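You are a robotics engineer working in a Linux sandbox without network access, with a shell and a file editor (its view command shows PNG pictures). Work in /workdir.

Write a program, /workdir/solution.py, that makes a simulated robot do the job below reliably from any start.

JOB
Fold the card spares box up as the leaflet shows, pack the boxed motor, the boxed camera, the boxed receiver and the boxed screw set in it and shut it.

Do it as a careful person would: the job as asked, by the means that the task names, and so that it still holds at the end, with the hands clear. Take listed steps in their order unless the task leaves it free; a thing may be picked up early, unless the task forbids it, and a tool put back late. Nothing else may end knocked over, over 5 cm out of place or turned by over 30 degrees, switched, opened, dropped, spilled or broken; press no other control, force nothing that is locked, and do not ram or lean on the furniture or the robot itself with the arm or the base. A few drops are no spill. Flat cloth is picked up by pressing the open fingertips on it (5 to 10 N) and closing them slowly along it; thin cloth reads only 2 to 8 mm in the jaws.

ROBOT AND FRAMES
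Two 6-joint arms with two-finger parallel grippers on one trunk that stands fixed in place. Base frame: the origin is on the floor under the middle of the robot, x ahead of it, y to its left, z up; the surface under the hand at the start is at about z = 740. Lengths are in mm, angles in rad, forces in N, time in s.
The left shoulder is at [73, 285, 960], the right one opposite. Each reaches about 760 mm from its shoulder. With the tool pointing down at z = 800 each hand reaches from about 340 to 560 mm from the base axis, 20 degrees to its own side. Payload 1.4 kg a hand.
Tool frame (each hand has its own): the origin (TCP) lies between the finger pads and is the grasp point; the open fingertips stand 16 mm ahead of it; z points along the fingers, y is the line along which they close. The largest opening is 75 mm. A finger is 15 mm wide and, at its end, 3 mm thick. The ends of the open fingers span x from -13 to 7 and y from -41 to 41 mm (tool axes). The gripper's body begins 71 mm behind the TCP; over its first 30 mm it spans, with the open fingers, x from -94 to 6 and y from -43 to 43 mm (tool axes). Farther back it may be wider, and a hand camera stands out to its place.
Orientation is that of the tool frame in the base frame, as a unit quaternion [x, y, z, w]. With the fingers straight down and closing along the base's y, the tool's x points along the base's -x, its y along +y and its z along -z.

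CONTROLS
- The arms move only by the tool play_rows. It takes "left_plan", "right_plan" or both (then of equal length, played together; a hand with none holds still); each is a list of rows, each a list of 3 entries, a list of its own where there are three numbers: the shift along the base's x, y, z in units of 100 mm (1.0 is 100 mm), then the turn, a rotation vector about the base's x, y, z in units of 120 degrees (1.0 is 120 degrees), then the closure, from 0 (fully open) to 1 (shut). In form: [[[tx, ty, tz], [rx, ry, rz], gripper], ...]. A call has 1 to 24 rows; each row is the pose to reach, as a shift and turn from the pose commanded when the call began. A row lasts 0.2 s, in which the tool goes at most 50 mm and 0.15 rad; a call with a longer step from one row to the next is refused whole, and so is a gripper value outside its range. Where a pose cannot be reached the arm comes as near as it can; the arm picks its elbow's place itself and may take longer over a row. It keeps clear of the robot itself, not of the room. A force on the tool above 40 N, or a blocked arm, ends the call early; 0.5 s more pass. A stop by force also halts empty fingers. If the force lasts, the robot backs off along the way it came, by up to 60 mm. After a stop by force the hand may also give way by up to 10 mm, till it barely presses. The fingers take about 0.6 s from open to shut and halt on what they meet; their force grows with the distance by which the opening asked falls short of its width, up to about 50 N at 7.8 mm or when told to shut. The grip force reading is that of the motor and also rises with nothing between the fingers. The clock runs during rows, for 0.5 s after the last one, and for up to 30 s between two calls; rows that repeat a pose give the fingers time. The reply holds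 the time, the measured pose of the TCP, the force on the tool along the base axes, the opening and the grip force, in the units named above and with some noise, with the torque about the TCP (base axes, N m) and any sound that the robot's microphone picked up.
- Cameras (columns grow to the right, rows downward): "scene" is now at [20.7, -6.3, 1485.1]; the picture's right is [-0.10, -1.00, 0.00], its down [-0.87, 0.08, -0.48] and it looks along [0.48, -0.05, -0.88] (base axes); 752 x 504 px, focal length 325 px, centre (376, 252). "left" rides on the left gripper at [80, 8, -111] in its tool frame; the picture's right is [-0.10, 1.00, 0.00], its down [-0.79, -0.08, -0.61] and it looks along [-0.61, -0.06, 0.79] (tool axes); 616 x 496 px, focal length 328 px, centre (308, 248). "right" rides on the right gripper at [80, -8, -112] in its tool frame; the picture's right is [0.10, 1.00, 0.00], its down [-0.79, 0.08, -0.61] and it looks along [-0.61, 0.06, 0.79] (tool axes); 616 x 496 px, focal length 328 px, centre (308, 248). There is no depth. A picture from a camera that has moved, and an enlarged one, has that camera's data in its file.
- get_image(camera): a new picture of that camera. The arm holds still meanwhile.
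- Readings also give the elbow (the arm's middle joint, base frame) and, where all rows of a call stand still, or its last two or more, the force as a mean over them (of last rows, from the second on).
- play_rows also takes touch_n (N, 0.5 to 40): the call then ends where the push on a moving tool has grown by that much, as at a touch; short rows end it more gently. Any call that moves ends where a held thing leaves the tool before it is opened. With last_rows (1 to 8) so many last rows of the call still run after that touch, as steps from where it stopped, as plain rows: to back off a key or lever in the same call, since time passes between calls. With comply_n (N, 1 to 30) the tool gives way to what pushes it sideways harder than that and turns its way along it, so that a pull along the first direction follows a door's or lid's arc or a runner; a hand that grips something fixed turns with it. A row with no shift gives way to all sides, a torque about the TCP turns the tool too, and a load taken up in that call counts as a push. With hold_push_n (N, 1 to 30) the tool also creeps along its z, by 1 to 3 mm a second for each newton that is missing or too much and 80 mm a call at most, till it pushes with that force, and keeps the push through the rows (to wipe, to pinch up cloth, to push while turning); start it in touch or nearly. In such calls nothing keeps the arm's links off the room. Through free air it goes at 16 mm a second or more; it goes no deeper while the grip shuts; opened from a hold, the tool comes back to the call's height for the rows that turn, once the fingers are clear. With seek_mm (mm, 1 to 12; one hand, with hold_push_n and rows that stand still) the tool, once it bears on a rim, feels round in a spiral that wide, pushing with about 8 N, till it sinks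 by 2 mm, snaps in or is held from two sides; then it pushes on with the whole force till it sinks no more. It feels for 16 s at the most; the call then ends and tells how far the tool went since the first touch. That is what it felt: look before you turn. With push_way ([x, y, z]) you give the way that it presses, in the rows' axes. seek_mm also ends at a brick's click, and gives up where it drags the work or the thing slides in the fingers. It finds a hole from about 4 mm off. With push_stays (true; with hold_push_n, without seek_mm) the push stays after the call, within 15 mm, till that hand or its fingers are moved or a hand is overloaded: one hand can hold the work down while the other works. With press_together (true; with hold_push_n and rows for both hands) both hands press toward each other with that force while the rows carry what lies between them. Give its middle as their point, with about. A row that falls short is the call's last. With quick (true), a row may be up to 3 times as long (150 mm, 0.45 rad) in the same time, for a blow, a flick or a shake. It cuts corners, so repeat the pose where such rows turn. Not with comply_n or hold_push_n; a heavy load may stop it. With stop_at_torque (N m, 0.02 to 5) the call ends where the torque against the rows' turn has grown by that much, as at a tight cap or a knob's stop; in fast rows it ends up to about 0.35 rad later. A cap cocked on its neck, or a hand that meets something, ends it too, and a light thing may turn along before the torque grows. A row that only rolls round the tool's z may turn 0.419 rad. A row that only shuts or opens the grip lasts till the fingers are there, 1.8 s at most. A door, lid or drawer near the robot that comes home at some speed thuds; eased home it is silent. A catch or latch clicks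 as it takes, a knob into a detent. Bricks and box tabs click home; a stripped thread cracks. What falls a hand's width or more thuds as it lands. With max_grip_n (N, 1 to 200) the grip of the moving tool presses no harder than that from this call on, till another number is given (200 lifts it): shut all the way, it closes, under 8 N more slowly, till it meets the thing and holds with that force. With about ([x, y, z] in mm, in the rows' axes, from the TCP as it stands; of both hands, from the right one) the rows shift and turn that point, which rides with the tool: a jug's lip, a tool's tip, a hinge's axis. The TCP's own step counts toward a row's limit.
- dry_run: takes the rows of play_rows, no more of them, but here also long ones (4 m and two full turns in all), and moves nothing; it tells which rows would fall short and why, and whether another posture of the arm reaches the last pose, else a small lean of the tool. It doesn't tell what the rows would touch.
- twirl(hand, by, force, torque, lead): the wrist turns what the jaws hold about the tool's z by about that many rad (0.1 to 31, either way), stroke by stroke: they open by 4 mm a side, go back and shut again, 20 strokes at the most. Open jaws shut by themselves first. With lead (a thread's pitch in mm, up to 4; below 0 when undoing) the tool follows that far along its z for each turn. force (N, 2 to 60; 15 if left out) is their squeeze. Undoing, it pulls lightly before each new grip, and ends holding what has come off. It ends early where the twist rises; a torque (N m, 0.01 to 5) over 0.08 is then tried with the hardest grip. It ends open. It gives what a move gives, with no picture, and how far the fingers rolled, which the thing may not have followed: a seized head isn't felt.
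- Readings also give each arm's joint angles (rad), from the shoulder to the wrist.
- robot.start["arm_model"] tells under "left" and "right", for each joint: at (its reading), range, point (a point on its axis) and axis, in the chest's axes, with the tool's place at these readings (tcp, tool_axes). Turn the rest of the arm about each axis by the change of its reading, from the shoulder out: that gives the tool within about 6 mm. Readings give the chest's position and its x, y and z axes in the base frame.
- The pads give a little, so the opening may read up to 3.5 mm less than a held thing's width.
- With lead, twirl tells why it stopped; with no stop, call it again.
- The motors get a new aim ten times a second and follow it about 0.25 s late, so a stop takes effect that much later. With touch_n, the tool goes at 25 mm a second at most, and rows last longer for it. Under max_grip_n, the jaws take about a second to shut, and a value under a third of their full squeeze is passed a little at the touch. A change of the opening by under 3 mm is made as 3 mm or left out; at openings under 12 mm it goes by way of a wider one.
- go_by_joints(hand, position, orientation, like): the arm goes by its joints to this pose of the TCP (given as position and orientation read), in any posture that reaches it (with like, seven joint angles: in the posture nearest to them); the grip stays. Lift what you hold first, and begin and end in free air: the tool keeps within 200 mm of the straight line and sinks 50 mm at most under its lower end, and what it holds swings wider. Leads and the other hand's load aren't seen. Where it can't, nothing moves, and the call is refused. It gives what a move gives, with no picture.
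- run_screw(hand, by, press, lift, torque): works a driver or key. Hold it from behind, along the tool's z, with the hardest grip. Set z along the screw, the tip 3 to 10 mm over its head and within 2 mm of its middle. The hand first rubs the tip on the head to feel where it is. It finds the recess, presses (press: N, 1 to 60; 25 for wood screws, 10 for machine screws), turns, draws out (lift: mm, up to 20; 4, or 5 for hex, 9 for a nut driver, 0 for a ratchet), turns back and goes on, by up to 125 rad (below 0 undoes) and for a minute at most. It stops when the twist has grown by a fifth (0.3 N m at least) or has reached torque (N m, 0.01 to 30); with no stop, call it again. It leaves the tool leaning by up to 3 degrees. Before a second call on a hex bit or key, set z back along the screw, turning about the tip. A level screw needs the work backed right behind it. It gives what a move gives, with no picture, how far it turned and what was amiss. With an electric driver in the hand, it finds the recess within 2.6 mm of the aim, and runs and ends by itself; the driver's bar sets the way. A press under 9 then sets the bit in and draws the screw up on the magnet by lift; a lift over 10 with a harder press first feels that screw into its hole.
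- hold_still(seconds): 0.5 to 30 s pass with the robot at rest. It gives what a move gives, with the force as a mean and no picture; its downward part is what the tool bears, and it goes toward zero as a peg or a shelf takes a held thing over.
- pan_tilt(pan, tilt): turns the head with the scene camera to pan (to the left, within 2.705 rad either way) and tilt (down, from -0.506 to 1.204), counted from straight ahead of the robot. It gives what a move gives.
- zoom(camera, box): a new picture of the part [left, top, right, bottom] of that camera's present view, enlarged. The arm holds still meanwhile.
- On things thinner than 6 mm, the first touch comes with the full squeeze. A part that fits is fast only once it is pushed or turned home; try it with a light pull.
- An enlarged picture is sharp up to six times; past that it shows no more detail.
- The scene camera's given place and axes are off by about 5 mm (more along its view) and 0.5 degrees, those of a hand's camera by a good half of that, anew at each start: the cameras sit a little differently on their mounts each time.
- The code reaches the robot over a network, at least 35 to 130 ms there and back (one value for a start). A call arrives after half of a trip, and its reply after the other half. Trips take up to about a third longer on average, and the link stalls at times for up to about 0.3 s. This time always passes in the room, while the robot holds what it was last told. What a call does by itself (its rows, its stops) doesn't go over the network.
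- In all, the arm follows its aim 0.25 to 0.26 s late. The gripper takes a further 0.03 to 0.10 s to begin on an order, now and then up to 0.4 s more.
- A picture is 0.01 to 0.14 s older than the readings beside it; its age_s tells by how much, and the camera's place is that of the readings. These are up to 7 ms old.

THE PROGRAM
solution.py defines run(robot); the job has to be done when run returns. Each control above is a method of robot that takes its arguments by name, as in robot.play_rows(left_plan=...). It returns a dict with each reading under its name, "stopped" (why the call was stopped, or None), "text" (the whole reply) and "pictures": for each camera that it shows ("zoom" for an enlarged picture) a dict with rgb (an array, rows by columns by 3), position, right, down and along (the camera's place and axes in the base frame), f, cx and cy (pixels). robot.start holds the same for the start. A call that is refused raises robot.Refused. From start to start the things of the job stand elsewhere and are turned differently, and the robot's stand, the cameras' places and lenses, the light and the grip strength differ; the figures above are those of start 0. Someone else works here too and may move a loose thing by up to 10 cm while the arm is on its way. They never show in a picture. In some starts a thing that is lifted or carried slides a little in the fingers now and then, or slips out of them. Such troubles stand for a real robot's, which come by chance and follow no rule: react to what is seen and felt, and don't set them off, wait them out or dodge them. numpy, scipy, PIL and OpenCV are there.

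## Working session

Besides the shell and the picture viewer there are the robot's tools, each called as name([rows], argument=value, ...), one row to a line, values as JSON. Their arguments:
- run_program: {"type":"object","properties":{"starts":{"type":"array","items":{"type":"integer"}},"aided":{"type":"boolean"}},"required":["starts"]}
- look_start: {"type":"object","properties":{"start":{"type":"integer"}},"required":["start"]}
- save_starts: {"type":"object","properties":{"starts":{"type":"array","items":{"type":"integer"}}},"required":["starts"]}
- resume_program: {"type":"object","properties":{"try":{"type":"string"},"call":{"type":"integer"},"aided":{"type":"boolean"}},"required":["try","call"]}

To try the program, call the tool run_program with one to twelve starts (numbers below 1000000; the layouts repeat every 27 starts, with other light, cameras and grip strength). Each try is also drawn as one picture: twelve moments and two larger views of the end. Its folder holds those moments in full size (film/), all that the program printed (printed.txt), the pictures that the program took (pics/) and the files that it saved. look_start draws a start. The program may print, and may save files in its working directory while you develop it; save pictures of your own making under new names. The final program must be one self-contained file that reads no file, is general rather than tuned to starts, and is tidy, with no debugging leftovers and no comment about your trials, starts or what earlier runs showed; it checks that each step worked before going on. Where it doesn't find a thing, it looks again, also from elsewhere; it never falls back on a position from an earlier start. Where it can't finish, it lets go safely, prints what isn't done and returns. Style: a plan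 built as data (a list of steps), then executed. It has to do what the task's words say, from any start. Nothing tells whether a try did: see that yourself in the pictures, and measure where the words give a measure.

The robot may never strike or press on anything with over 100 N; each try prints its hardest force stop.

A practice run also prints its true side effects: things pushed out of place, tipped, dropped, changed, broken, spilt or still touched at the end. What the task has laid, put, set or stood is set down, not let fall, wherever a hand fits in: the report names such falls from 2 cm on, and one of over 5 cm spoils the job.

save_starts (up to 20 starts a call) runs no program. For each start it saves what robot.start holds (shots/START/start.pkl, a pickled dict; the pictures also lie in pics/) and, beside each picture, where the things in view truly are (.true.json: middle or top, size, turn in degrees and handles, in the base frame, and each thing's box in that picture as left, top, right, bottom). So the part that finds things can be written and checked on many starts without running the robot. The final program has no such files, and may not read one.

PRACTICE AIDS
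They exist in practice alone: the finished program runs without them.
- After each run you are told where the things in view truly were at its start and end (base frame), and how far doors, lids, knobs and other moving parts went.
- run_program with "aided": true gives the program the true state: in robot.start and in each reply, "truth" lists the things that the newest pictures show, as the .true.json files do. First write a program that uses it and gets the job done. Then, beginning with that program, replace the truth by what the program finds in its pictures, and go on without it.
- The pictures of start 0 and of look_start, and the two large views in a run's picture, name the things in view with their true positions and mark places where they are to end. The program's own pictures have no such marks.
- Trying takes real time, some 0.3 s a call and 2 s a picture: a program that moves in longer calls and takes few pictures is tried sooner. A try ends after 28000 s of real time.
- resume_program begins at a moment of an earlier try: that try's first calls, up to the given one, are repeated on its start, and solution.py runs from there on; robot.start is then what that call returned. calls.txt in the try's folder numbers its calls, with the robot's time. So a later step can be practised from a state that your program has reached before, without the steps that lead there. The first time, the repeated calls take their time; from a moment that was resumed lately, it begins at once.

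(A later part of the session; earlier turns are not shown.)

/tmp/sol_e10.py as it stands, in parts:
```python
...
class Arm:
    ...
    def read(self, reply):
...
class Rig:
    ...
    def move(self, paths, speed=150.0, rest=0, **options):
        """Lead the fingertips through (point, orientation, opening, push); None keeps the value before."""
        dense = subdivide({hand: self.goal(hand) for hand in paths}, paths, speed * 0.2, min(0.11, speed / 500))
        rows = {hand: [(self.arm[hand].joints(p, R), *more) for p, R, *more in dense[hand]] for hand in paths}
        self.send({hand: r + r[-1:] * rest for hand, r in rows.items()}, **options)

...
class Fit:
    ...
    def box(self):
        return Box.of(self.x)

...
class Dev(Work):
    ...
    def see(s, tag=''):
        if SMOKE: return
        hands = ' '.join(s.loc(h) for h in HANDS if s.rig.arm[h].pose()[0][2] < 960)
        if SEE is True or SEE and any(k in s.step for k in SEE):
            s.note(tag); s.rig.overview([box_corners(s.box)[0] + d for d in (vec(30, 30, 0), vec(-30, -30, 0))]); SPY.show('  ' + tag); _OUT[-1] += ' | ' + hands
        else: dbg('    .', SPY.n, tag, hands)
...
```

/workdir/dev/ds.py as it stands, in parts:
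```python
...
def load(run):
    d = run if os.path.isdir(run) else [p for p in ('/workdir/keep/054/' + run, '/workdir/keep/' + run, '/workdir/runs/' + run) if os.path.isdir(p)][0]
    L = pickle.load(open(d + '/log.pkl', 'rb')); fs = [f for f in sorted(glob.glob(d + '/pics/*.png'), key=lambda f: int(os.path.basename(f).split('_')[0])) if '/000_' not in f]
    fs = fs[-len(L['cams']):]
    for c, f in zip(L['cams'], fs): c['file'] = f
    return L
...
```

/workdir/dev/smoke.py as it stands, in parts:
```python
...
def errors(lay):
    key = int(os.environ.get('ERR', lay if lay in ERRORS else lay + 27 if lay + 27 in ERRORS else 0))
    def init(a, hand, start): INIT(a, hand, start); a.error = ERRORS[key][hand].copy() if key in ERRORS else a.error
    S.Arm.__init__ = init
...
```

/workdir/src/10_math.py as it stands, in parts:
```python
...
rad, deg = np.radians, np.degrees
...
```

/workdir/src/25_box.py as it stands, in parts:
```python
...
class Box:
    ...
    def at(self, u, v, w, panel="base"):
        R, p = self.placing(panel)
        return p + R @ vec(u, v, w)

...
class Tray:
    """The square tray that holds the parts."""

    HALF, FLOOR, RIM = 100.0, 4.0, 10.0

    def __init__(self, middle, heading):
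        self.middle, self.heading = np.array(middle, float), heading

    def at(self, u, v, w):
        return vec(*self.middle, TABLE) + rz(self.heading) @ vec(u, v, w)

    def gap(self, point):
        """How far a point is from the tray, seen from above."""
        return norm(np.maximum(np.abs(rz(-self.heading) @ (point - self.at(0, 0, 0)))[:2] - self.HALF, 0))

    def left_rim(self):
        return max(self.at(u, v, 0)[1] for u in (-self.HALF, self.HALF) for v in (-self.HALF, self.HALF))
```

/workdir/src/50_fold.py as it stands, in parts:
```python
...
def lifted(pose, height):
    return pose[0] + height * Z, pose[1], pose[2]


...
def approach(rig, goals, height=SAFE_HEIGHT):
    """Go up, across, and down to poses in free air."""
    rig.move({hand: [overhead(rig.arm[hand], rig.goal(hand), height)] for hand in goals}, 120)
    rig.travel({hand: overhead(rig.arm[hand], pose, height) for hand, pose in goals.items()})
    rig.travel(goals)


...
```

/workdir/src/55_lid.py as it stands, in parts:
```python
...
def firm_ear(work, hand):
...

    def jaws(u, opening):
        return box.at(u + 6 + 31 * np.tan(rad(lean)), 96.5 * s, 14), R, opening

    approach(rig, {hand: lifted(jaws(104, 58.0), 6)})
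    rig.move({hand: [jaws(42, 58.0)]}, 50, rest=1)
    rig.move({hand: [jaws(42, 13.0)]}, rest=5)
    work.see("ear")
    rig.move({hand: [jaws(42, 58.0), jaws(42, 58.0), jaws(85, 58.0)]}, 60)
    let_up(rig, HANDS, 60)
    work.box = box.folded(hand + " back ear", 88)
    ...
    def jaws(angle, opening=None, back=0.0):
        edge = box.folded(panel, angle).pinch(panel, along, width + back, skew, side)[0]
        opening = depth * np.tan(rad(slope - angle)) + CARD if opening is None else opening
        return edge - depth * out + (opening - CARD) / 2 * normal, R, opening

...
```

```bash
cd /workdir && python3 - <<'E'
def sub(f,a,b,n=1):
    s=open(f).read(); assert s.count(a)>=1,(f,a); open(f,'w').write(s.replace(a,b,n))
sub('src/55_lid.py','''    def jaws(u, opening):
        return box.at(u + 6 + 31 * np.tan(rad(lean)), 96.5 * s, 14), R, opening

    approach(rig, {hand: lifted(jaws(104, 58.0), 6)})
    rig.move({hand: [jaws(42, 58.0)]}, 50, rest=1)
    rig.move({hand: [jaws(42, 13.0)]}, rest=5)
    work.see("ear")
    rig.move({hand: [jaws(42, 58.0), jaws(42, 58.0), jaws(85, 58.0)]}, 60)
''','''    def jaws(u, opening, inward):
        return box.at(u + 6 + 31 * np.tan(rad(lean)), (96.5 - inward) * s, 16), R, opening

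    approach(rig, {hand: lifted(jaws(104, 44.0, 7), 6)})
    rig.move({hand: [jaws(42, 44.0, 7)]}, 50, rest=1)
    rig.move({hand: [jaws(42, 13.0, 0)]}, rest=5)
    work.see("ear")
    rig.move({hand: [jaws(42, 44.0, 0), jaws(42, 44.0, 0), jaws(85, 44.0, 7)]}, 60)
''')
sub('src/25_box.py','HALF, FLOOR, RIM = 100.0, 4.0, 10.0','HALF = 100.0')
E
grep -n "FLOOR\|RIM" src/*.py | head; cat src/10_math.py src/25_box.py
```

```text
import re
from collections import namedtuple

import cv2
import numpy as np
from scipy.ndimage import map_coordinates
from scipy.optimize import least_squares
from scipy.spatial.transform import Rotation

# ---------------------------------------------------------------- geometry

X, Y, Z = np.eye(3)
rad, deg = np.radians, np.degrees
TABLE = 740.0


class Failed(Exception):
    """A step could not be done."""


class Stopped(Failed):
    """The robot ended a move early."""


def vec(*values):
    return np.array(values, float)


def norm(v):
    return float(np.linalg.norm(v))


def unit(v):
    return np.asarray(v, float) / max(norm(v), 1e-9)


def expm(v):
    return cv2.Rodrigues(np.asarray(v, float))[0]


def logm(R):
    return Rotation.from_matrix(R).as_rotvec()


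def rx(a):
    return expm(X * a)


def ry(a):
    return expm(Y * a)


def rz(a):
    return expm(Z * a)


def frame(z, x):
    """Tool orientation with the fingers along z and the camera side toward x."""
    z = unit(z)
    x = unit(np.asarray(x, float) - z * np.dot(x, z))
    return np.column_stack([x, np.cross(z, x), z])


DOWN = frame(-Z, -X)




# ---------------------------------------------------------------- the box
# Box coordinates: u from the front wall toward the lid, v to the left, w up from the table.

CARD = 3.0
HINGE_LEVEL = 1.5


def both_halves(half):
    return half + [(u, -v) for u, v in half[::-1]]


# Panel: (panel that it hangs on, middle of its crease, way out from the crease, outline when flat).
PANELS = {
    "base": (None, (0, 0), (1, 0), both_halves([(76.5, 96.5), (-76.5, 96.5)])),
    "front wall": ("base", (-76.5, 0), (-1, 0), both_halves([(-76.5, 98.3), (-121.7, 98.3)])),
    "wall top": ("front wall", (-121.7, 0), (-1, 0), both_halves([(-121.7, 94.4), (-128.6, 94.4)])),
    "inner wall": ("wall top", (-128.6, 0), (-1, 0), both_halves(
        [(-128.6, 94.1), (-172.4, 91.4), (-172.4, 71), (-175.4, 69.5), (-175.4, 37.5), (-172.4, 36)])),
    "back wall": ("base", (76.5, 0), (1, 0), both_halves([(122.7, 97.2), (76.5, 97.2)])),
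    "lid": ("back wall", (122.7, 0), (1, 0), both_halves([(265.3, 93.2), (122.7, 93.2)])),
    "tuck": ("lid", (265.3, 0), (1, 0), both_halves([(303, 76.3), (265.3, 87.6)])),
}
for _hand, _s in SIDE.items():
    for _name, _parent, (_u, _v), (_du, _dv), _outline in [
        ("side", "base", (0, 96.5), (0, 1), [(73.3, 96.5), (73.3, 142.1), (-73.3, 142.1), (-73.3, 96.5)]),
        ("front ear", _hand + " side", (-73.3, 120), (-1, 0),
         [(-73.3, 100.2), (-73.3, 140.3), (-112.5, 140.3), (-132.7, 130.3), (-132.7, 100.2)]),
        ("back ear", _hand + " side", (73.3, 120), (1, 0),
         [(126.2, 100.2), (126.2, 130.3), (106.5, 140.3), (73.3, 140.3), (73.3, 100.2)]),
        ("wing", "lid", (207, 91.5), (0, 1), [(260, 91.5), (245, 129.8), (169.3, 129.8), (152, 120.8), (139, 111),
                                             (130, 100), (127.5, 91.5)]),
    ]:
        PANELS[_hand + " " + _name] = (_parent, (_u, _s * _v), (_du, _s * _dv),
                                      [(u, _s * v) for u, v in _outline][::int(_s)])


FLAPS = [panel for panel in PANELS if panel != "base"]


class Box:
    """Where the box lies, and by how many degrees each crease is folded."""

    def __init__(self, middle, heading, folds=None, pitch=0.0):
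        self.middle, self.heading, self.pitch = np.array(middle, float), heading, pitch
        self.folds = dict(folds or dict.fromkeys(FLAPS, 0.0))
        self.R = rz(heading)
        base, foot = self.R @ ry(-rad(pitch)), vec(-78, 0, 0)
        self.placings = {"base": (base, vec(*middle, TABLE) + (self.R - base) @ foot)}

    @classmethod
    def of(cls, numbers):
        return cls(numbers[:2], rad(numbers[2]), dict(zip(FLAPS, numbers[4:])), numbers[3])

    def numbers(self):
        return vec(*self.middle, deg(self.heading), self.pitch, *(self.folds[panel] for panel in FLAPS))

    def folded(self, panel, angle):
        return Box(self.middle, self.heading, {**self.folds, panel: angle}, self.pitch)

    def moved(self, middle, heading):
        return Box(middle, heading, self.folds, self.pitch)

    def pitched(self, angle):
        """The box tipped forward over the foot of its front wall."""
        return Box(self.middle, self.heading, self.folds, angle)

    def placing(self, panel):
        """Turn and shift that take a panel's flat coordinates to where it is."""
        if panel not in self.placings:
            parent, crease, (du, dv), _ = PANELS[panel]
            R, p = self.placing(parent)
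            turned = R @ expm(vec(dv, -du, 0) * rad(self.folds[panel]))
            self.placings[panel] = turned, p + (R - turned) @ vec(*crease, HINGE_LEVEL)
        return self.placings[panel]

    def at(self, u, v, w, panel="base"):
        R, p = self.placing(panel)
        return p + R @ vec(u, v, w)

    def crease(self, panel):
        """A panel's own frame: its crease's middle, the way out, the crease's axis, and its inner face's normal."""
        R, p = self.placing(panel)
        out = vec(*PANELS[panel][2], 0)
        return p + R @ vec(*PANELS[panel][1], HINGE_LEVEL), R @ out, R @ np.cross(out, Z), R[:, 2]

    def pinch(self, panel, along, radius, skew, side):
        """Pose of fingers that hold a panel by its faces; skew leans the hand along the crease."""
        middle, out, axis, _ = self.crease(panel)
        return middle + along * axis + radius * out, frame(-np.cos(rad(skew)) * out - np.sin(rad(skew)) * axis, side * axis)



class Tray:
    """The square tray that holds the parts."""

    HALF = 100.0

    def __init__(self, middle, heading):
        self.middle, self.heading = np.array(middle, float), heading

    def at(self, u, v, w):
        return vec(*self.middle, TABLE) + rz(self.heading) @ vec(u, v, w)

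    def gap(self, point):
        """How far a point is from the tray, seen from above."""
        return norm(np.maximum(np.abs(rz(-self.heading) @ (point - self.at(0, 0, 0)))[:2] - self.HALF, 0))

    def left_rim(self):
        return max(self.at(u, v, 0)[1] for u in (-self.HALF, self.HALF) for v in (-self.HALF, self.HALF))
```

```bash
cd /workdir && awk 'length>130 {print FILENAME":"FNR": "$0}' src/*.py; cat > /tmp/aw.py <<'E'
import sys,glob,json,pickle,numpy as np
sys.path.insert(0,'/workdir'); import solution as S
E=pickle.load(open('/workdir/dev/errors.pkl','rb'))
ex=np.array([E[k]['right'][9] for k in E]); print(len(ex),np.sort(ex).round())
for lay in range(27):
    T={}
    for f in glob.glob('/workdir/shots/%d/pics/*.true.json'%lay):
        for a in json.load(open(f))['things']: T[a['name']]=a
    xs=[T[n]['centre'][0] for n in S.PARTS if n in T]
    print(lay,round(min(xs)),[round(E[k]['right'][9]) for k in E if k%27==lay],end='; ')
E
python3 /tmp/aw.py
```

```text
src/20_arm.py:246:             paths[hand] = [(spot + max(0, min(gaps[0], gaps[-1]) - gap) * X, turn, opening) for (spot, turn), gap in zip(way, gaps[1:])]
src/37_parts.py:84:         seen = np.pad(cv2.resize((dark - 0.5) * self.view.free, None, fx=1 / scale, fy=1 / scale, interpolation=cv2.INTER_AREA), half)
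src/50_fold.py:131:     rig.move(fingers((way[0], 10, -2, 0, 0), (way[0], 10, -2, 0, 2.5), (way[0], 0, -2, 1.5, 3.5), (way[0], 0, -2, 5, 3.5)), 25, rest=1)
src/50_fold.py:416:         path = [finger(start, 4, (0, 0), 12), finger(start, 4, (0, 0)), finger((70, 2, 1), 24, (1, 0)), finger((88, 5, 3), 50, (2.5, 0)),
src/50_fold.py:421:                 pushing(lifted(clamp(-41, 0, 75.0, 0), 28), 3 * box.R[:, 0]), pushing(lifted(clamp(-56, -2, 44.0, 0), 30), 3 * box.R[:, 0]),
src/55_lid.py:110:     work.rig.move({"left": [(*b.pinch(panel, *grip), 0.0, b.crease("lid")[1] - 2 * Z * (b.folds["back wall"] < 6)) for b in boxes],
src/55_lid.py:136:     stages = [(box, 0.3), (state(box.pitch / 2, back / 2 + 14, lid + 2), 2.9), (state(0, max(32, back + box.pitch), lid + 3), 2.6)]
src/55_lid.py:139:     rig.move({"left": [pin(state(0, back, lid + 3), 2.3) for back in (45, 60, 75, 90)] + [pin(state(0, 90, 22), 3.5)]}, 60, rest=2)
src/70_plan.py:80:     Step("fold the tuck in", fold_flap, ("tuck", (-12, 30, 17), (58, 20, -40, -1), 25, 108, 1, 62, "middle"), folded("tuck", 45), 0),
src/70_plan.py:81:     Step("fold the right wing in", fold_flap, ("right wing", (-58, 56, 36), (22, 20, 20, 1), 50, 150, 2, 88), folded("right wing", 81), 0),
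src/70_plan.py:82:     Step("fold the left wing in", fold_flap, ("left wing", (-40, 38, 17), (0, 20, -28, -1), 50, 150, 2, 88), folded("left wing", 81), 0),
src/70_plan.py:126:                     rig.move({hand: [pose[:3]] * 3 + [drawn_back(pose, 30), lifted(drawn_back(pose, 30), 60)]}, 60, max_grip_n=200)
63 [-53. -42. -39. -28. -21. -20. -19. -14. -13. -10.  -8.  -7.  -7.  -4.
  -4.  -3.  -2.  -2.  -1.  -1.  -0.   1.   2.   2.   2.   3.   4.   4.
   5.   5.   5.   5.   7.   7.   7.   7.   7.   8.   8.   8.   9.   9.
  10.  10.  11.  13.  13.  13.  14.  14.  14.  15.  16.  16.  16.  19.
  20.  20.  21.  21.  24.  25.  41.]
0 338 [16, 16, 9]; 1 289 [5, 14, -1]; 2 394 [-4, -4, 0]; 3 325 [4, -14]; 4 325 [20, 20, 15]; 5 279 [10]; 6 348 [-2, -2]; 7 351 [-8]; 8 345 [1, 2, 14]; 9 215 [21, 25, 41, 21]; 10 224 [-13, 5, 5]; 11 243 [13, 4, 7]; 12 260 [13, 13, 7]; 13 300 [10]; 14 316 [24]; 15 334 [-10, -20]; 16 359 [5, 9]; 17 281 [7, 3]; 18 395 [8, 11]; 19 342 [-21]; 20 214 [-1, 7, -7, 16]; 21 273 [8, 2, 8]; 22 320 [19, -3]; 23 322 [7, 2, -7]; 24 300 [-19, -28]; 25 301 [-39, -53, -42]; 26 335 [14]; 
```

```bash
cd /workdir && sed -n 125,135p src/50_fold.py; echo ...; sed -n 410,426p src/50_fold.py; echo ...; sed -n 104,141p src/55_lid.py
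```

```text
                R = off_body(arm, point, box.R @ ry(-rad(lean)) @ rx(s * rad(4)) @ frame(-Z, -X))
                push = box.R @ vec(0, -s * squeeze, -max(down, least * (squeeze > 0)))
                paths[hand].append(contact(point, R, (FINGER_EDGE * min(1, lean / 5), 0, 0), 0.0, push))
        return paths

    approach(rig, {hand: poses[0][:3] for hand, poses in fingers((way[0], 10, 15, 0, 0)).items()})
    rig.move(fingers((way[0], 10, -2, 0, 0), (way[0], 10, -2, 0, 2.5), (way[0], 0, -2, 1.5, 3.5), (way[0], 0, -2, 5, 3.5)), 25, rest=1)
    work.see("edges")
    dbg("span", norm(rig.arm["left"].pose()[0] - rig.arm["right"].pose()[0]))
    if norm(rig.arm["left"].pose()[0] - rig.arm["right"].pose()[0]) < 280:
        raise Failed("the fingertips did not catch the blank's edges")
...

    def clamp(u, lean, opening, down, twist=0.0):
        return box.at(u, 24, 17), box.R @ ry(rad(lean)) @ rx(-rad(33)) @ frame(-Z, Y), opening, box.R @ vec(-twist, 0, -down)

    start = [box.folds[panel] for panel in ("front wall", "wall top", "inner wall")]
    if start[1] + start[2] < 70:
        path = [finger(start, 4, (0, 0), 12), finger(start, 4, (0, 0)), finger((70, 2, 1), 24, (1, 0)), finger((88, 5, 3), 50, (2.5, 0)),
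                finger((91, 14, 8), 50, (6, -2)), finger((91, 35, 9), 50, (4.2, -4.2)), finger((90, 55, 12), 50, (2.4, -5.6)),
                finger((90, 70, 20), 50, (0.5, -7)), finger((90, 78, 35), 48, (-1, -6.5)), finger((90, 82, 50), 37, (-1, -5.5))]
    else:
        path = [lifted(clamp(-80, 0, 75.0, 0), 11), lifted(clamp(-60, 0, 75.0, 0), 19),
                pushing(lifted(clamp(-41, 0, 75.0, 0), 28), 3 * box.R[:, 0]), pushing(lifted(clamp(-56, -2, 44.0, 0), 30), 3 * box.R[:, 0]),
                finger((90, 62, 58), 44, (1, -3)), finger((90, 75, 60), 37, (-1, -5.5))]
    holder = {"right": hold_pose(box, "right", 45, -50, 30, 5)}
    rig.heard.clear()
    press_down(rig, holder, 20)
    approach(rig, {"left": path[0][:3]})
...
def bend(work, panel, grip, *stages):
    """Lead the pinched flap through stages of (its own angle, the back wall's, the lid's); the right hand lays the box flat."""
    box = work.box
    knots = np.array([(box.folds[panel], box.folds["back wall"], box.folds["lid"], box.pitch), *[(*s, 0) for s in stages]], float)
    steps = np.concatenate([np.linspace(a, b, 2 + int(np.abs(b - a).max() / 8)) for a, b in zip(knots, knots[1:])])
    boxes = [box.folded(panel, a).folded("back wall", b).folded("lid", c).pitched(d) for a, b, c, d in steps]
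    work.rig.move({"left": [(*b.pinch(panel, *grip), 0.0, b.crease("lid")[1] - 2 * Z * (b.folds["back wall"] < 6)) for b in boxes],
                   "right": [handle(work, b, 5) for b in boxes]}, 70, rest=2)
    work.box = boxes[-1]


def raise_lid(work, place, pitch, edge, then=None):
    """With the box tipped, put a finger under the lid's left edge; level the box and push back wall and lid upright."""
    bring_box(work, (-42, 41, 17), place, max(0.0, pitch - work.box.folds["back wall"] / 3))
    rig, box = work.rig, work.box

    def pin(there, force, gap=0.0):
        slope = rad(there.pitch + there.folds["back wall"] + there.folds["lid"])
        point = there.at(190, edge, -gap, "lid")
        R = box.R @ rz(rad(14)) @ rx(-rad(np.interp(point[2] - TABLE, (55, 80), (43, 48)))) @ frame(-Z, -Y)
        normal = there.crease("lid")[3]
        spot = (FINGER_EDGE, 6.5 * min(1, 2 * slope) * np.sign(R[:, 1] @ -box.R[:, 0]), -30)
        return contact(point, R, spot, 0.0, force * normal)

    def state(pitch, back, lid):
        return box.pitched(pitch).folded("back wall", back).folded("lid", lid)

    under = pin(box, 0, 14)
    approach(rig, {"left": (under[0] + 37 * box.R[:, 1], *under[1:3])}, under[0][2] + 60)
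    rig.move({"left": [under]}, 40)
    work.see("under")
    back, lid = box.folds["back wall"], box.folds["lid"]
    stages = [(box, 0.3), (state(box.pitch / 2, back / 2 + 14, lid + 2), 2.9), (state(0, max(32, back + box.pitch), lid + 3), 2.6)]
    rig.move({"left": [pin(*stage) for stage in stages], "right": [handle(work, b, 5) for b, _ in stages]}, 30)
    work.see("32")
    rig.move({"left": [pin(state(0, back, lid + 3), 2.3) for back in (45, 60, 75, 90)] + [pin(state(0, 90, 22), 3.5)]}, 60, rest=2)
    work.see("upright")
    rig.wait(5)
```

```bash
cd /workdir && cat src/30_vision.py src/35_track.py src/40_calib.py
```

```text
# ---------------------------------------------------------------- seeing the flat blank

HALF_OUTLINE = [
    (303, 76.3), (265.5, 87.6), (265.5, 93.2), (259, 93.2), (245, 129.8), (169.3, 129.8), (152, 120.8),
    (139, 111), (130, 100), (128, 93.2), (122.7, 93.2), (122.7, 97.2), (73.3, 97.2), (73.3, 100.2),
    (126.2, 100.2), (126.2, 130.3), (106.5, 140.3), (73.3, 140.3), (73.3, 142.1), (-73.3, 142.1),
    (-73.3, 140.3), (-112.5, 140.3), (-132.7, 130.3), (-132.7, 100.2), (-73.3, 100.2), (-73.3, 98.3),
    (-123, 98.3), (-123, 94.4), (-172.4, 91.4), (-172.4, 71), (-175.4, 69.5), (-175.4, 37.5), (-172.4, 36)]
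OUTLINE = np.array(HALF_OUTLINE + [(u, -v) for u, v in HALF_OUTLINE[::-1]])


class Camera:
    """A picture with the pinhole that took it; the columns of R are right, down and along."""

    def __init__(self, rgb, p, R, f, centre):
        self.rgb, self.p, self.R, self.f, self.centre = rgb, p, R, f, centre

    @classmethod
    def of(cls, picture):
        axes = np.column_stack([picture["right"], picture["down"], picture["along"]])
        return cls(np.asarray(picture["rgb"]), np.array(picture["position"], float), expm(logm(axes)),
                   float(picture["f"]), vec(picture["cx"], picture["cy"]))

    def placed(self, p, R):
        return Camera(self.rgb, p, R, self.f, self.centre)

    def nudged(self, x):
        return self.placed(self.p + x[3:], expm(x[:3]) @ self.R)

    def project(self, points):
        local = (points - self.p) @ self.R
        return self.centre + self.f * local[..., :2] / np.maximum(local[..., 2:], 1.0)

    def plan_view(self, image, corner, size, scale, z):
        """The image as seen from above on the level z; rows run along x, columns along y."""
        x, y = np.meshgrid(*(c + np.arange(0, s, scale) for c, s in zip(corner, size)), indexing="ij")
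        pixels = self.project(np.stack([x, y, np.full(x.shape, z)], -1)).astype(np.float32) - 0.5
        return cv2.remap(image, pixels[..., 0], pixels[..., 1], cv2.INTER_LINEAR, borderMode=cv2.BORDER_REPLICATE)

    def blocked(self):
        """Where the picture shows the black hands, with a margin."""
        value = cv2.blur(self.rgb.max(2), (3, 3))
        dark = (value < 0.36 * np.percentile(value, 97)).astype(np.uint8)
        return cv2.dilate(cv2.morphologyEx(dark, cv2.MORPH_OPEN, np.ones((7, 7))), np.ones((9, 9)))


def sample(image, pixels, order=1, outside=0.0):
    return map_coordinates(image, [pixels[..., 1] - 0.5, pixels[..., 0] - 0.5], order=order, cval=outside)


def outline_points(middle, angle):
    """Points along the flat blank's rim, their outward normals, and which of them face a slit."""
    points, normals = [], []
    for a, b in zip(OUTLINE, np.roll(OUTLINE, -1, 0)):
        length = norm(b - a)
        along = (b - a) / length
        for t in np.linspace(1.5, length - 1.5, int(length / 3) if length > 8 else 0):
            points.append([*(a + t * along), CARD])
            normals.append([along[1], -along[0], 0])
    points, normals = np.array(points), np.array(normals)
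    slit = (np.abs(np.abs(points[:, 1]) - 99) < 2.5) & (np.abs(normals[:, 1]) > 0.99)
    return points @ rz(angle).T + vec(*middle, TABLE), normals @ rz(angle).T, slit


def image_normals(camera, points, tangents, outward):
    pixels = camera.project(points)
    t = camera.project(points + tangents) - pixels
    n = np.stack([t[:, 1], -t[:, 0]], 1) / np.maximum(np.linalg.norm(t, axis=1), 1e-9)[:, None]
    return pixels, n * np.sign(np.sum(n * (camera.project(points + outward) - pixels), 1))[:, None]


def find_edges(image, blocked, pixels, normals, reach, least):
    """Offset along each normal to the steepest fall in brightness, and whether there is one."""
    steps = np.arange(-reach, reach + 0.1, 0.5)
    spots = pixels[:, None] + normals[:, None] * steps[None, :, None]
    fall = -np.gradient(sample(image, spots), axis=1) * (1 - sample(blocked, spots, 0, 1))
    fall[:, [0, -1]] = 0
    row, best = np.arange(len(pixels)), np.clip(fall.argmax(1), 1, len(steps) - 2)
    a, b, c = fall[row, best - 1], fall[row, best], fall[row, best + 1]
    offset = steps[best] + 0.25 * np.clip((a - c) / (a - 2 * b + c - 1e-9), -2, 2)
    return offset, (b > least) & (a > 0) & (c > 0)


def robust_step(jacobian, offsets, prior, wide, narrow):
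    """Least squares that gives outliers less and less say; also the information matrix."""
    x = np.zeros(jacobian.shape[1])
    for scale in np.geomspace(wide, narrow, 8):
        weight = (1 + ((offsets - jacobian @ x) / scale) ** 2) ** -1.5
        information = jacobian.T @ (jacobian * weight[:, None]) + prior
        x = np.linalg.solve(information, jacobian.T @ (weight * offsets))
    return x, information


def log_blue(camera, blur):
    return cv2.GaussianBlur(np.log(camera.rgb[..., 2].astype(np.float32) + 15), (0, 0), blur)


def search_blank(camera):
    """Rough middle and heading of the flat blank in a picture of the scene camera."""
    scale, corner, half = 3.0, vec(-120, -560), 112
    view = camera.plan_view(log_blue(camera, 1.0), corner, (1110, 1350), scale, TABLE + CARD)
    view = np.clip(view, np.percentile(view, 99) - 0.75, None)
    best = (-np.inf, None, None)
    for angle in rad(np.arange(-60, 61, 2.5)):
        inside = np.zeros((2 * half + 1, 2 * half + 1), np.float32)
        polygon = OUTLINE @ rz(angle)[:2, :2].T / scale + half
        cv2.fillPoly(inside, [np.round(polygon[:, ::-1]).astype(np.int32)], 1)
        template = inside - cv2.GaussianBlur(inside, (0, 0), 4)
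        _, score, _, (col, row) = cv2.minMaxLoc(cv2.matchTemplate(view, template, cv2.TM_CCORR))
        if score > best[0]:
            best = (score, corner + scale * vec(row + half, col + half), angle)
    return best[1:]


def search_camera(camera, pivot, middle, angle):
    """Rough pose of a hand camera that may be turned by some degrees about the fingertips."""
    points, normals, slit = outline_points(middle, angle)
    points, normals = points[~slit][::3], normals[~slit][::3]
    image, blocked = log_blue(camera, 1.5), camera.blocked()
    random = np.random.default_rng(0)
    mean, spread = np.zeros(6), np.diag(np.r_[rad([4.5, 4.5, 3]), 8, 8, 6] ** 2)

    def candidate(x):
        return camera.placed(pivot + expm(x[:3]) @ (camera.p - pivot) + x[3:], expm(x[:3]) @ camera.R)

    for gap in (14, 10, 7, 5, 3.5):
        pairs = np.array([points - gap * normals, points + gap * normals])
        tried = random.multivariate_normal(mean, spread, 1200)
        pixels = np.array([candidate(x).project(pairs) for x in tried])
        value, seen = sample(image, pixels, 0), sample(blocked, pixels, 0, 1).max(1) == 0
        score = np.sum(seen * (np.clip(value[:, 0] - value[:, 1], 0, 0.35) - 0.1), 1)
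        elite = tried[np.argsort(-score)[:40]]
        mean, spread = elite.mean(0), 1.5 * np.cov(elite.T)
    return candidate(mean)


def fit_camera(camera, middle, angle, reaches=(14, 9, 6, 4, 3, 3)):
    """Camera pose that lays the blank's rim on its edges, its covariance and the count of hits."""
    points, normals, slit = outline_points(middle, angle)
    tangents, blocked = np.cross(Z, normals), camera.blocked()
    coarse = log_blue(camera, 2.0)
    fine = cv2.GaussianBlur(camera.rgb[..., 2].astype(np.float32), (0, 0), 0.7)
    probes = np.diag([1e-4] * 3 + [1e-2] * 3)
    for reach in reaches:
        pixels, n = image_normals(camera, points, tangents, normals)
        if reach > 6:
            offsets, found = find_edges(coarse, blocked, pixels, n, reach, 0.015)
            found &= ~slit
        else:
            offsets, found = find_edges(fine, blocked, pixels, n, reach, 4.0)
        jacobian = np.stack([np.sum((camera.nudged(d).project(points) - pixels) * n, 1) / d.sum() for d in probes], 1)
        x, information = robust_step(jacobian[found], offsets[found], np.diag([1.0] * 3 + [1e-3] * 3),
                                     reach / 2, max(reach / 15, 0.4))
        camera = camera.nudged(x)
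    hits = int(np.sum(np.abs(offsets - jacobian @ x)[found] < 0.6))
    return camera, np.linalg.inv(information), hits




# ---------------------------------------------------------------- seeing the folded box

def card_mesh():
    """The panels' corners with their owners, and faces as (owner, corners, outward normal, is a cut edge)."""
    corners, owners, faces = [], [], []
    for owner, (panel, (_, _, _, outline)) in enumerate(PANELS.items()):
        count, ring, grown = len(outline), len(corners) + np.arange(len(outline)), np.array(outline, float)
        creases = [PANELS[flap][1:3] for flap in FLAPS if panel in (flap, PANELS[flap][0])]
        for pair in np.c_[np.arange(count), np.roll(np.arange(count), -1)]:
            ends = np.array(outline)[pair]
            normal = np.cross(unit(vec(*ends[1] - ends[0], 0)), Z)
            if all(np.abs((ends - middle) @ out).max() > 2 for middle, out in creases):
                faces.append((owner, np.r_[ring[pair], ring[pair[::-1]] + count], normal, True))
                grown[pair] -= 0.4 * normal[:2]
            else:
                grown[pair] += 1.0 * normal[:2]
        faces += [(owner, ring, -Z, False), (owner, ring + count, Z, False)]
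        corners += [(u, v, w) for w in (0, CARD) for u, v in grown]
        owners += [owner] * 2 * count
    return np.array(corners), np.array(owners), faces


CORNERS, CORNER_OWNER, FACES = card_mesh()
FACE_OWNER, FACE_CORNER, FACE_NORMAL, FACE_CUT = (
    np.array(column) for column in zip(*[(owner, ring[0], normal, cut) for owner, ring, normal, cut in FACES]))
FIRST_CORNER = np.searchsorted(CORNER_OWNER, np.arange(len(PANELS)))


def box_corners(box):
    """All corners where they are, and each panel's turn and shift."""
    R, p = (np.array(column) for column in zip(*map(box.placing, PANELS)))
    return np.einsum("nij,nj->ni", R[CORNER_OWNER], CORNERS) + p[CORNER_OWNER], R, p


def painting_order(eye, points, pixels, R, p):
    """Each panel's place in an order in which none is painted before one that it hides."""
    normals = R[:, :, 2] * np.sign(np.sum((eye - p) * R[:, :, 2], 1))[:, None]
    over = points @ normals.T - np.sum((p + HINGE_LEVEL * R[:, :, 2]) * normals, 1)
    low, high = np.minimum.reduceat(pixels, FIRST_CORNER), np.maximum.reduceat(pixels, FIRST_CORNER)
    overlap = np.all((low[:, None] < high[None]) & (low[None] < high[:, None]), 2)
    hides = overlap & (np.maximum.reduceat(over, FIRST_CORNER) > 3) & (np.minimum.reduceat(over, FIRST_CORNER).T < -3)
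    waiting, order = hides.sum(1), np.zeros(len(p), int)
    for place in range(len(p)):
        panel = waiting.argmin()
        order[panel], waiting[panel] = place, 99
        waiting -= hides[:, panel]
    return order


LOOKS = dict(table=(0, -0.55), cut=(-0.15, -1.0), up=(0.3, 0), inside=(0.27, -0.45), outside=(0.15, -0.6))
GAIN = vec(1.0, 0.3)
PLATE = np.array([(x, y, 893.0) for x in (0, 153) for y in (-420, 420)])
UNDER_LID = np.array([panel not in ("front wall", "wall top") for panel in PANELS])


class View:
    """A scene picture, laid out on the table's level, in two tones: how little it is like wood, and how bright."""

    def __init__(self, camera, points, margin, hidden):
        self.camera, self.eye, self.corner, self.levels = camera, camera.p, np.zeros(2), {}
        spots = self.spots(points)
        self.corner = np.floor(spots.min(0) - margin)
        self.size = (8 * np.ceil((np.ptp(spots, axis=0) + 2 * margin) / 8)).astype(int)
        level = np.log(camera.rgb.astype(np.float32) + 8)
        self.tones = self.flatten(np.dstack([level[..., 2] - level[..., 0], level[..., 2]]) * GAIN.astype(np.float32))
        self.free = self.flatten(np.pad(np.ones(np.subtract(level.shape[:2], 2), np.float32), 1))
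        for shape in hidden:
            cv2.fillConvexPoly(self.free, cv2.convexHull(self.pixels(shape)), 0.0, shift=4)

    def flatten(self, image):
        return self.camera.plan_view(image, self.corner, self.size, 1.0, TABLE)

    def spots(self, points):
        """Where the camera sees points against the table."""
        depth = np.maximum(self.eye[2] - points[:, 2:], 50.0)
        return self.eye[:2] + (points[:, :2] - self.eye[:2]) * (self.eye[2] - TABLE) / depth - self.corner

    def point(self, spot, level):
        return self.eye[:2] + (spot + self.corner - self.eye[:2]) * (self.eye[2] - level) / (self.eye[2] - TABLE)

    def pixels(self, points):
        return np.ascontiguousarray(np.round(16 * self.spots(points)[:, ::-1]), np.int32)

    def paint(self, box):
        points, R, p = box_corners(box)
        pixels = self.pixels(points)
        normals = np.einsum("nij,nj->ni", R[FACE_OWNER], FACE_NORMAL)
        facing = np.flatnonzero(np.sum((self.eye - points[FACE_CORNER]) * normals, 1) > 0)
        inner = np.sum((self.eye - p) * R[:, :, 2], 1, keepdims=True) > 0
        upright = np.where(inner, LOOKS["inside"], LOOKS["outside"])
        tones = upright + (LOOKS["up"] - upright) * np.maximum(np.where(inner, 1, -1) * R[:, 2:, 2], -0.2)
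        tones[:, 1] -= UNDER_LID * inner[:, 0] * np.interp(box.folds["back wall"] + box.folds["lid"], (85, 120), (0, 1.2))
        tones = ((np.where(FACE_CUT[:, None], LOOKS["cut"], tones[FACE_OWNER]) - LOOKS["table"]) * GAIN * 200 + 128).tolist()
        image = np.full((*self.size, 2), 128, np.uint8)
        order = painting_order(self.eye, points, pixels, R, p)
        for face in facing[np.argsort(order[FACE_OWNER[facing]], kind="stable")]:
            cv2.fillPoly(image, [pixels[FACES[face][1]]], tones[face], shift=4)
        return image

    @staticmethod
    def detail(image, scale):
        """What is left of an image between grains of this size and five times that."""
        while scale > 1:
            image, scale = cv2.resize(image, None, fx=0.5, fy=0.5, interpolation=cv2.INTER_LINEAR), scale // 2
        image = image.astype(np.float32)
        return image - cv2.GaussianBlur(image, (9, 9), 2.0)

    def seen(self, scale):
        if scale not in self.levels:
            free = cv2.erode(self.free[scale // 2::scale, scale // 2::scale], np.ones((5, 5)))
            self.levels[scale] = np.clip(200 * self.detail(self.tones, scale), -45, 45), np.dstack([free, free])
        return self.levels[scale]

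    def misfit(self, box, scale):
        seen, free = self.seen(scale)
        return ((self.detail(self.paint(box), scale) - seen) * free).ravel()


# Per number of a box: the step that moves an edge by about a millimetre, and how far it is usually off.
NUMBERS = ["x", "y", "heading", "pitch", *FLAPS]
STEP = vec(*({"x": 1, "y": 1, "heading": 0.3, "pitch": 0.5, "back wall": 0.5, "lid": 0.6, "front wall": 0.9}.get(name, 1.5)
             for name in NUMBERS))
DOUBT = vec(*({"x": 8, "y": 8, "heading": 3, "pitch": 3, "back wall": 3, "lid": 2, "wall top": 2, "inner wall": 2}.get(name, 5)
              for name in NUMBERS))
TRUST = 10.0
NOISE = {2: 1500.0, 4: 800.0, 8: 400.0}
FRONT = ("front wall", "wall top", "inner wall")
LOCKED = dict(zip(FRONT, (90, 80, 100)), **{hand + part: 90 for hand in HANDS for part in (" side", " front ear")})
EARS_IN = {hand + " back ear": 90 for hand in HANDS}
# How back wall, lid and tuck may stand after the lid has been bent over and has sprung back.
SPRUNG = [dict(zip(("back wall", "lid", "tuck"), folds)) for folds in ((44, 2, 55), (48, 28, 55), (50, 50, 45), (88, 60, 55))]


class Fit:
    """The search for the box that, painted, looks most like a view."""

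    def __init__(self, view, expected, fixed):
        self.view, self.mean, self.x = view, expected.numbers(), expected.numbers()
        self.free = np.array([name not in fixed for name in NUMBERS])

    def box(self):
        return Box.of(self.x)

    def cost(self, x, scale):
        misfit = self.view.misfit(Box.of(x), scale)
        return misfit @ misfit / NOISE[scale] + TRUST * np.log1p(((x - self.mean) / DOUBT) ** 2).sum()

    def match(self):
        """How much of the painted box's edges is seen."""
        seen, free = self.view.seen(2)
        painted = self.view.detail(self.view.paint(self.box()), 2) * free
        return float(np.sum(painted * seen) / (np.sum(painted ** 2) + 1))

    def choose(self, candidates, scale):
        self.x = min([self.x, *candidates], key=lambda x: self.cost(x, scale))

    def shift(self, turns, reach, scale):
        """Try the box, turned by so many degrees, at all places within reach."""
        seen, free = self.view.seen(scale)
        count, candidates = reach // scale, []
        padded = np.pad(seen * free, ((count, count), (count, count), (0, 0)))
        for turn in turns:
            x = self.x + turn * np.eye(len(NUMBERS))[2]
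            match = cv2.matchTemplate(padded, self.view.detail(self.view.paint(Box.of(x)), scale), cv2.TM_CCORR)
            x[:2] += (np.array(np.unravel_index(match.argmax(), match.shape)) - count) * scale
            candidates.append(x)
        self.choose(candidates, scale)

    def swing(self, panels, angles, scale):
        """Try panels at these angles."""
        which = [NUMBERS.index(panel) for panel in panels]
        if self.free[which].all():
            candidates = np.tile(self.x, (len(angles), 1))
            candidates[:, which] = np.reshape(angles, (len(angles), -1))
            self.choose(candidates, scale)

    def refine(self, scale, rounds):
        probes = np.diag(STEP * scale * 0.4)[self.free]
        for _ in range(rounds):
            slopes = np.array([self.view.misfit(Box.of(self.x + d), scale) - self.view.misfit(Box.of(self.x - d), scale)
                               for d in probes]) / 2
            pull = TRUST * probes / (DOUBT ** 2 + (self.x - self.mean) ** 2)
            curvature = slopes @ slopes.T / NOISE[scale] + pull @ probes.T
            slope = slopes @ self.view.misfit(self.box(), scale) / NOISE[scale] + pull @ (self.x - self.mean)
            step = -np.linalg.solve(curvature, slope) @ probes
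            self.choose([self.x + share * step for share in (0.5, 1, 2, 4)], scale)

    def solve(self):
        self.shift((-8, -4, 0, 4, 8), 32, 4)
        self.refine(4, 2)
        self.swing(("back wall", "lid"), [(back, lid) for back in range(0, 91, 9) for lid in range(0, back + 19, 13)], 8)
        self.swing(FRONT, [(front, *curl) for front in range(0, 91, 9) for curl in ((1, 1), (45, 5), (25, 25), (54, 58))], 4)
        for panel in FLAPS:
            if panel not in FRONT:
                low, high = (-15, 125) if "ear" in panel else (-2, 100)
                self.swing([panel], np.arange(low, high, 4 * STEP[NUMBERS.index(panel)]), 4)
        self.refine(4, 2)
        self.refine(2, 3)
        return self
# ---------------------------------------------------------------- finding the blank, calibrating the arms

# Wrist pitch, swing and roll (degrees) of the views from which a hand looks at the blank.
CALIBRATION_VIEWS = [(85, 0, 0), (75, 25, 60), (55, -15, 100), (95, -25, 45), (60, 0, 0), (95, 25, -45),
                     (55, 15, -100), (75, -25, -60), (90, 0, -90), (70, 20, 0), (90, 0, 90), (70, -20, 0)]
WORKPLACE = np.array([(x, y, TABLE) for x in (120, 820) for y in (-250, 500)])
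TRAY_AREA = np.array([(x, y, TABLE) for x in (130, 620) for y in (-450, 150)])


def rest_pose(hand):
    return vec(300, 345 * SIDE[hand], 985), ry(rad(-12)) @ DOWN, 0.0


def park(rig, hands=HANDS):
    rig.travel({hand: rest_pose(hand) for hand in hands})


def blank_corners(middle, angle, margin=25):
    grown = OUTLINE + margin * np.sign(OUTLINE)
    return np.c_[grown, np.zeros(len(grown))] @ rz(angle).T + vec(*middle, TABLE)


def find_blank(rig):
    """The flat blank, or None; levels the scene camera on it."""
    middle, angle = search_blank(rig.overview(WORKPLACE))
    fitted, _, hits = fit_camera(rig.overview(blank_corners(middle, angle)), middle, angle)
    if hits < 250:
        return None
    rig.scene = rig.scene.placed(fitted.p, fitted.R)
    return Box(middle, angle)


def viewpoint(arm, target, pitch, swing, roll):
    """A pose with these wrist angles from which the hand camera sees target, or None."""
    toward = unit((target - arm.base) * vec(1, 1, 0))
    R = rz(np.arctan2(toward[1], toward[0])) @ ry(rad(pitch)) @ rz(rad(swing)) @ rx(rad(roll)) @ TOOL_AT_ZERO
    sight = R @ arm.mount[1] @ unit([0, -0.22, 1])
    offset = R @ (arm.mount[0] - TCP_TO_TIP)
    if sight[2] > -0.35:
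        return None
    tip = target - sight * (105 + offset[2]) / -sight[2] - offset
    for retreat in range(0, 200, 15):
        q = arm.joints(tip - retreat * toward, R)
        if slack(q) > 0.15 and q[2] > rad(42):
            return tip - retreat * toward, R, 0.0
    return None


def fit_arm(arm, views):
    """Adapt the arm's errors to views of (joint readings, camera pose, covariance); their misfits."""
    whiteners = []
    for q, p, _, covariance in views:
        _, _, points, axes = chain(arm.hand, q)
        play = np.c_[axes, np.cross(axes, p - points)].T * rad([0.1, 0.04, 0.05, 0.1, 0.1, 0.1])
        floor = np.diag(np.r_[rad([0.05] * 3), 0.2, 0.2, 0.2] ** 2)
        whiteners.append(np.linalg.inv(np.linalg.cholesky(covariance + play @ play.T + floor)))

    def misfits(x):
        rows = []
        for (q, p, R, _), whitener in zip(views, whiteners):
            lens_p, lens_R = arm.lens(q, arm.ERROR_MEAN + x * arm.ERROR_SPREAD)
            rows.append(whitener @ np.r_[logm(lens_R @ R.T), lens_p - p])
        return np.array(rows)

    x = (arm.error - arm.ERROR_MEAN) / arm.ERROR_SPREAD
    x = least_squares(lambda x: np.r_[misfits(x).ravel(), x], x, loss="soft_l1", f_scale=2.0, max_nfev=15).x
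    arm.error = arm.ERROR_MEAN + x * arm.ERROR_SPREAD
    return np.sqrt(np.mean(misfits(x) ** 2, 1))


def calibrate(rig, hand, blank):
    """Look at the flat blank from several sides to learn where the fingertips truly are."""
    arm, views, middle, angle = rig.arm[hand], [], blank.middle, blank.heading
    arm.error = arm.ERROR_MEAN.copy()
    for angles in CALIBRATION_VIEWS:
        pose = viewpoint(arm, blank.at(10, 0, 0), *angles)
        if pose is None:
            continue
        rig.travel({hand: pose})
        picture = rig.look(hand)
        camera, covariance, hits = fit_camera(picture, middle, angle)
        if len(views) < 3 or hits < 150:
            searched = fit_camera(search_camera(picture, arm.pose()[0], middle, angle), middle, angle)
            camera, covariance, hits = max((camera, covariance, hits), searched, key=lambda fit: fit[2])
        if hits > 110 and np.sqrt(covariance.diagonal()[3:].max()) < 3:
            views.append((arm.q, camera.p, camera.R, covariance))
            misfit = fit_arm(arm, views)
            if len(views) >= 8:
                break
    park(rig, [hand])
    if len(views) < 5 or np.median(misfit) > 2.5:
        raise Failed("the %s hand's camera could not be set against the blank" % hand)
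    dbg(hand, "misfit", misfit)




def survey(work):
    """Find the blank and the tray, turning the head if need be, and set both hands against the blank."""
    rig = work.rig
    park(rig)
    for pan in (None, 0.2, -0.2):
        if pan:
            rig.turn_head(pan)
        blank = find_blank(rig)
        work.tray = blank and Colours(work.view(TRAY_AREA, 0)).tray()
        if work.tray:
            break
    else:
        raise Failed("the flat blank and the tray are not both to be seen")
    work.box = work.seen = blank
    for hand in HANDS:
        calibrate(rig, hand, blank)
        work.look()
        if norm(work.box.middle - blank.middle) > 6 or abs(work.box.heading - blank.heading) > rad(2):
            raise Failed("the blank did not stay where it was")
    work.finished.add("survey")
```

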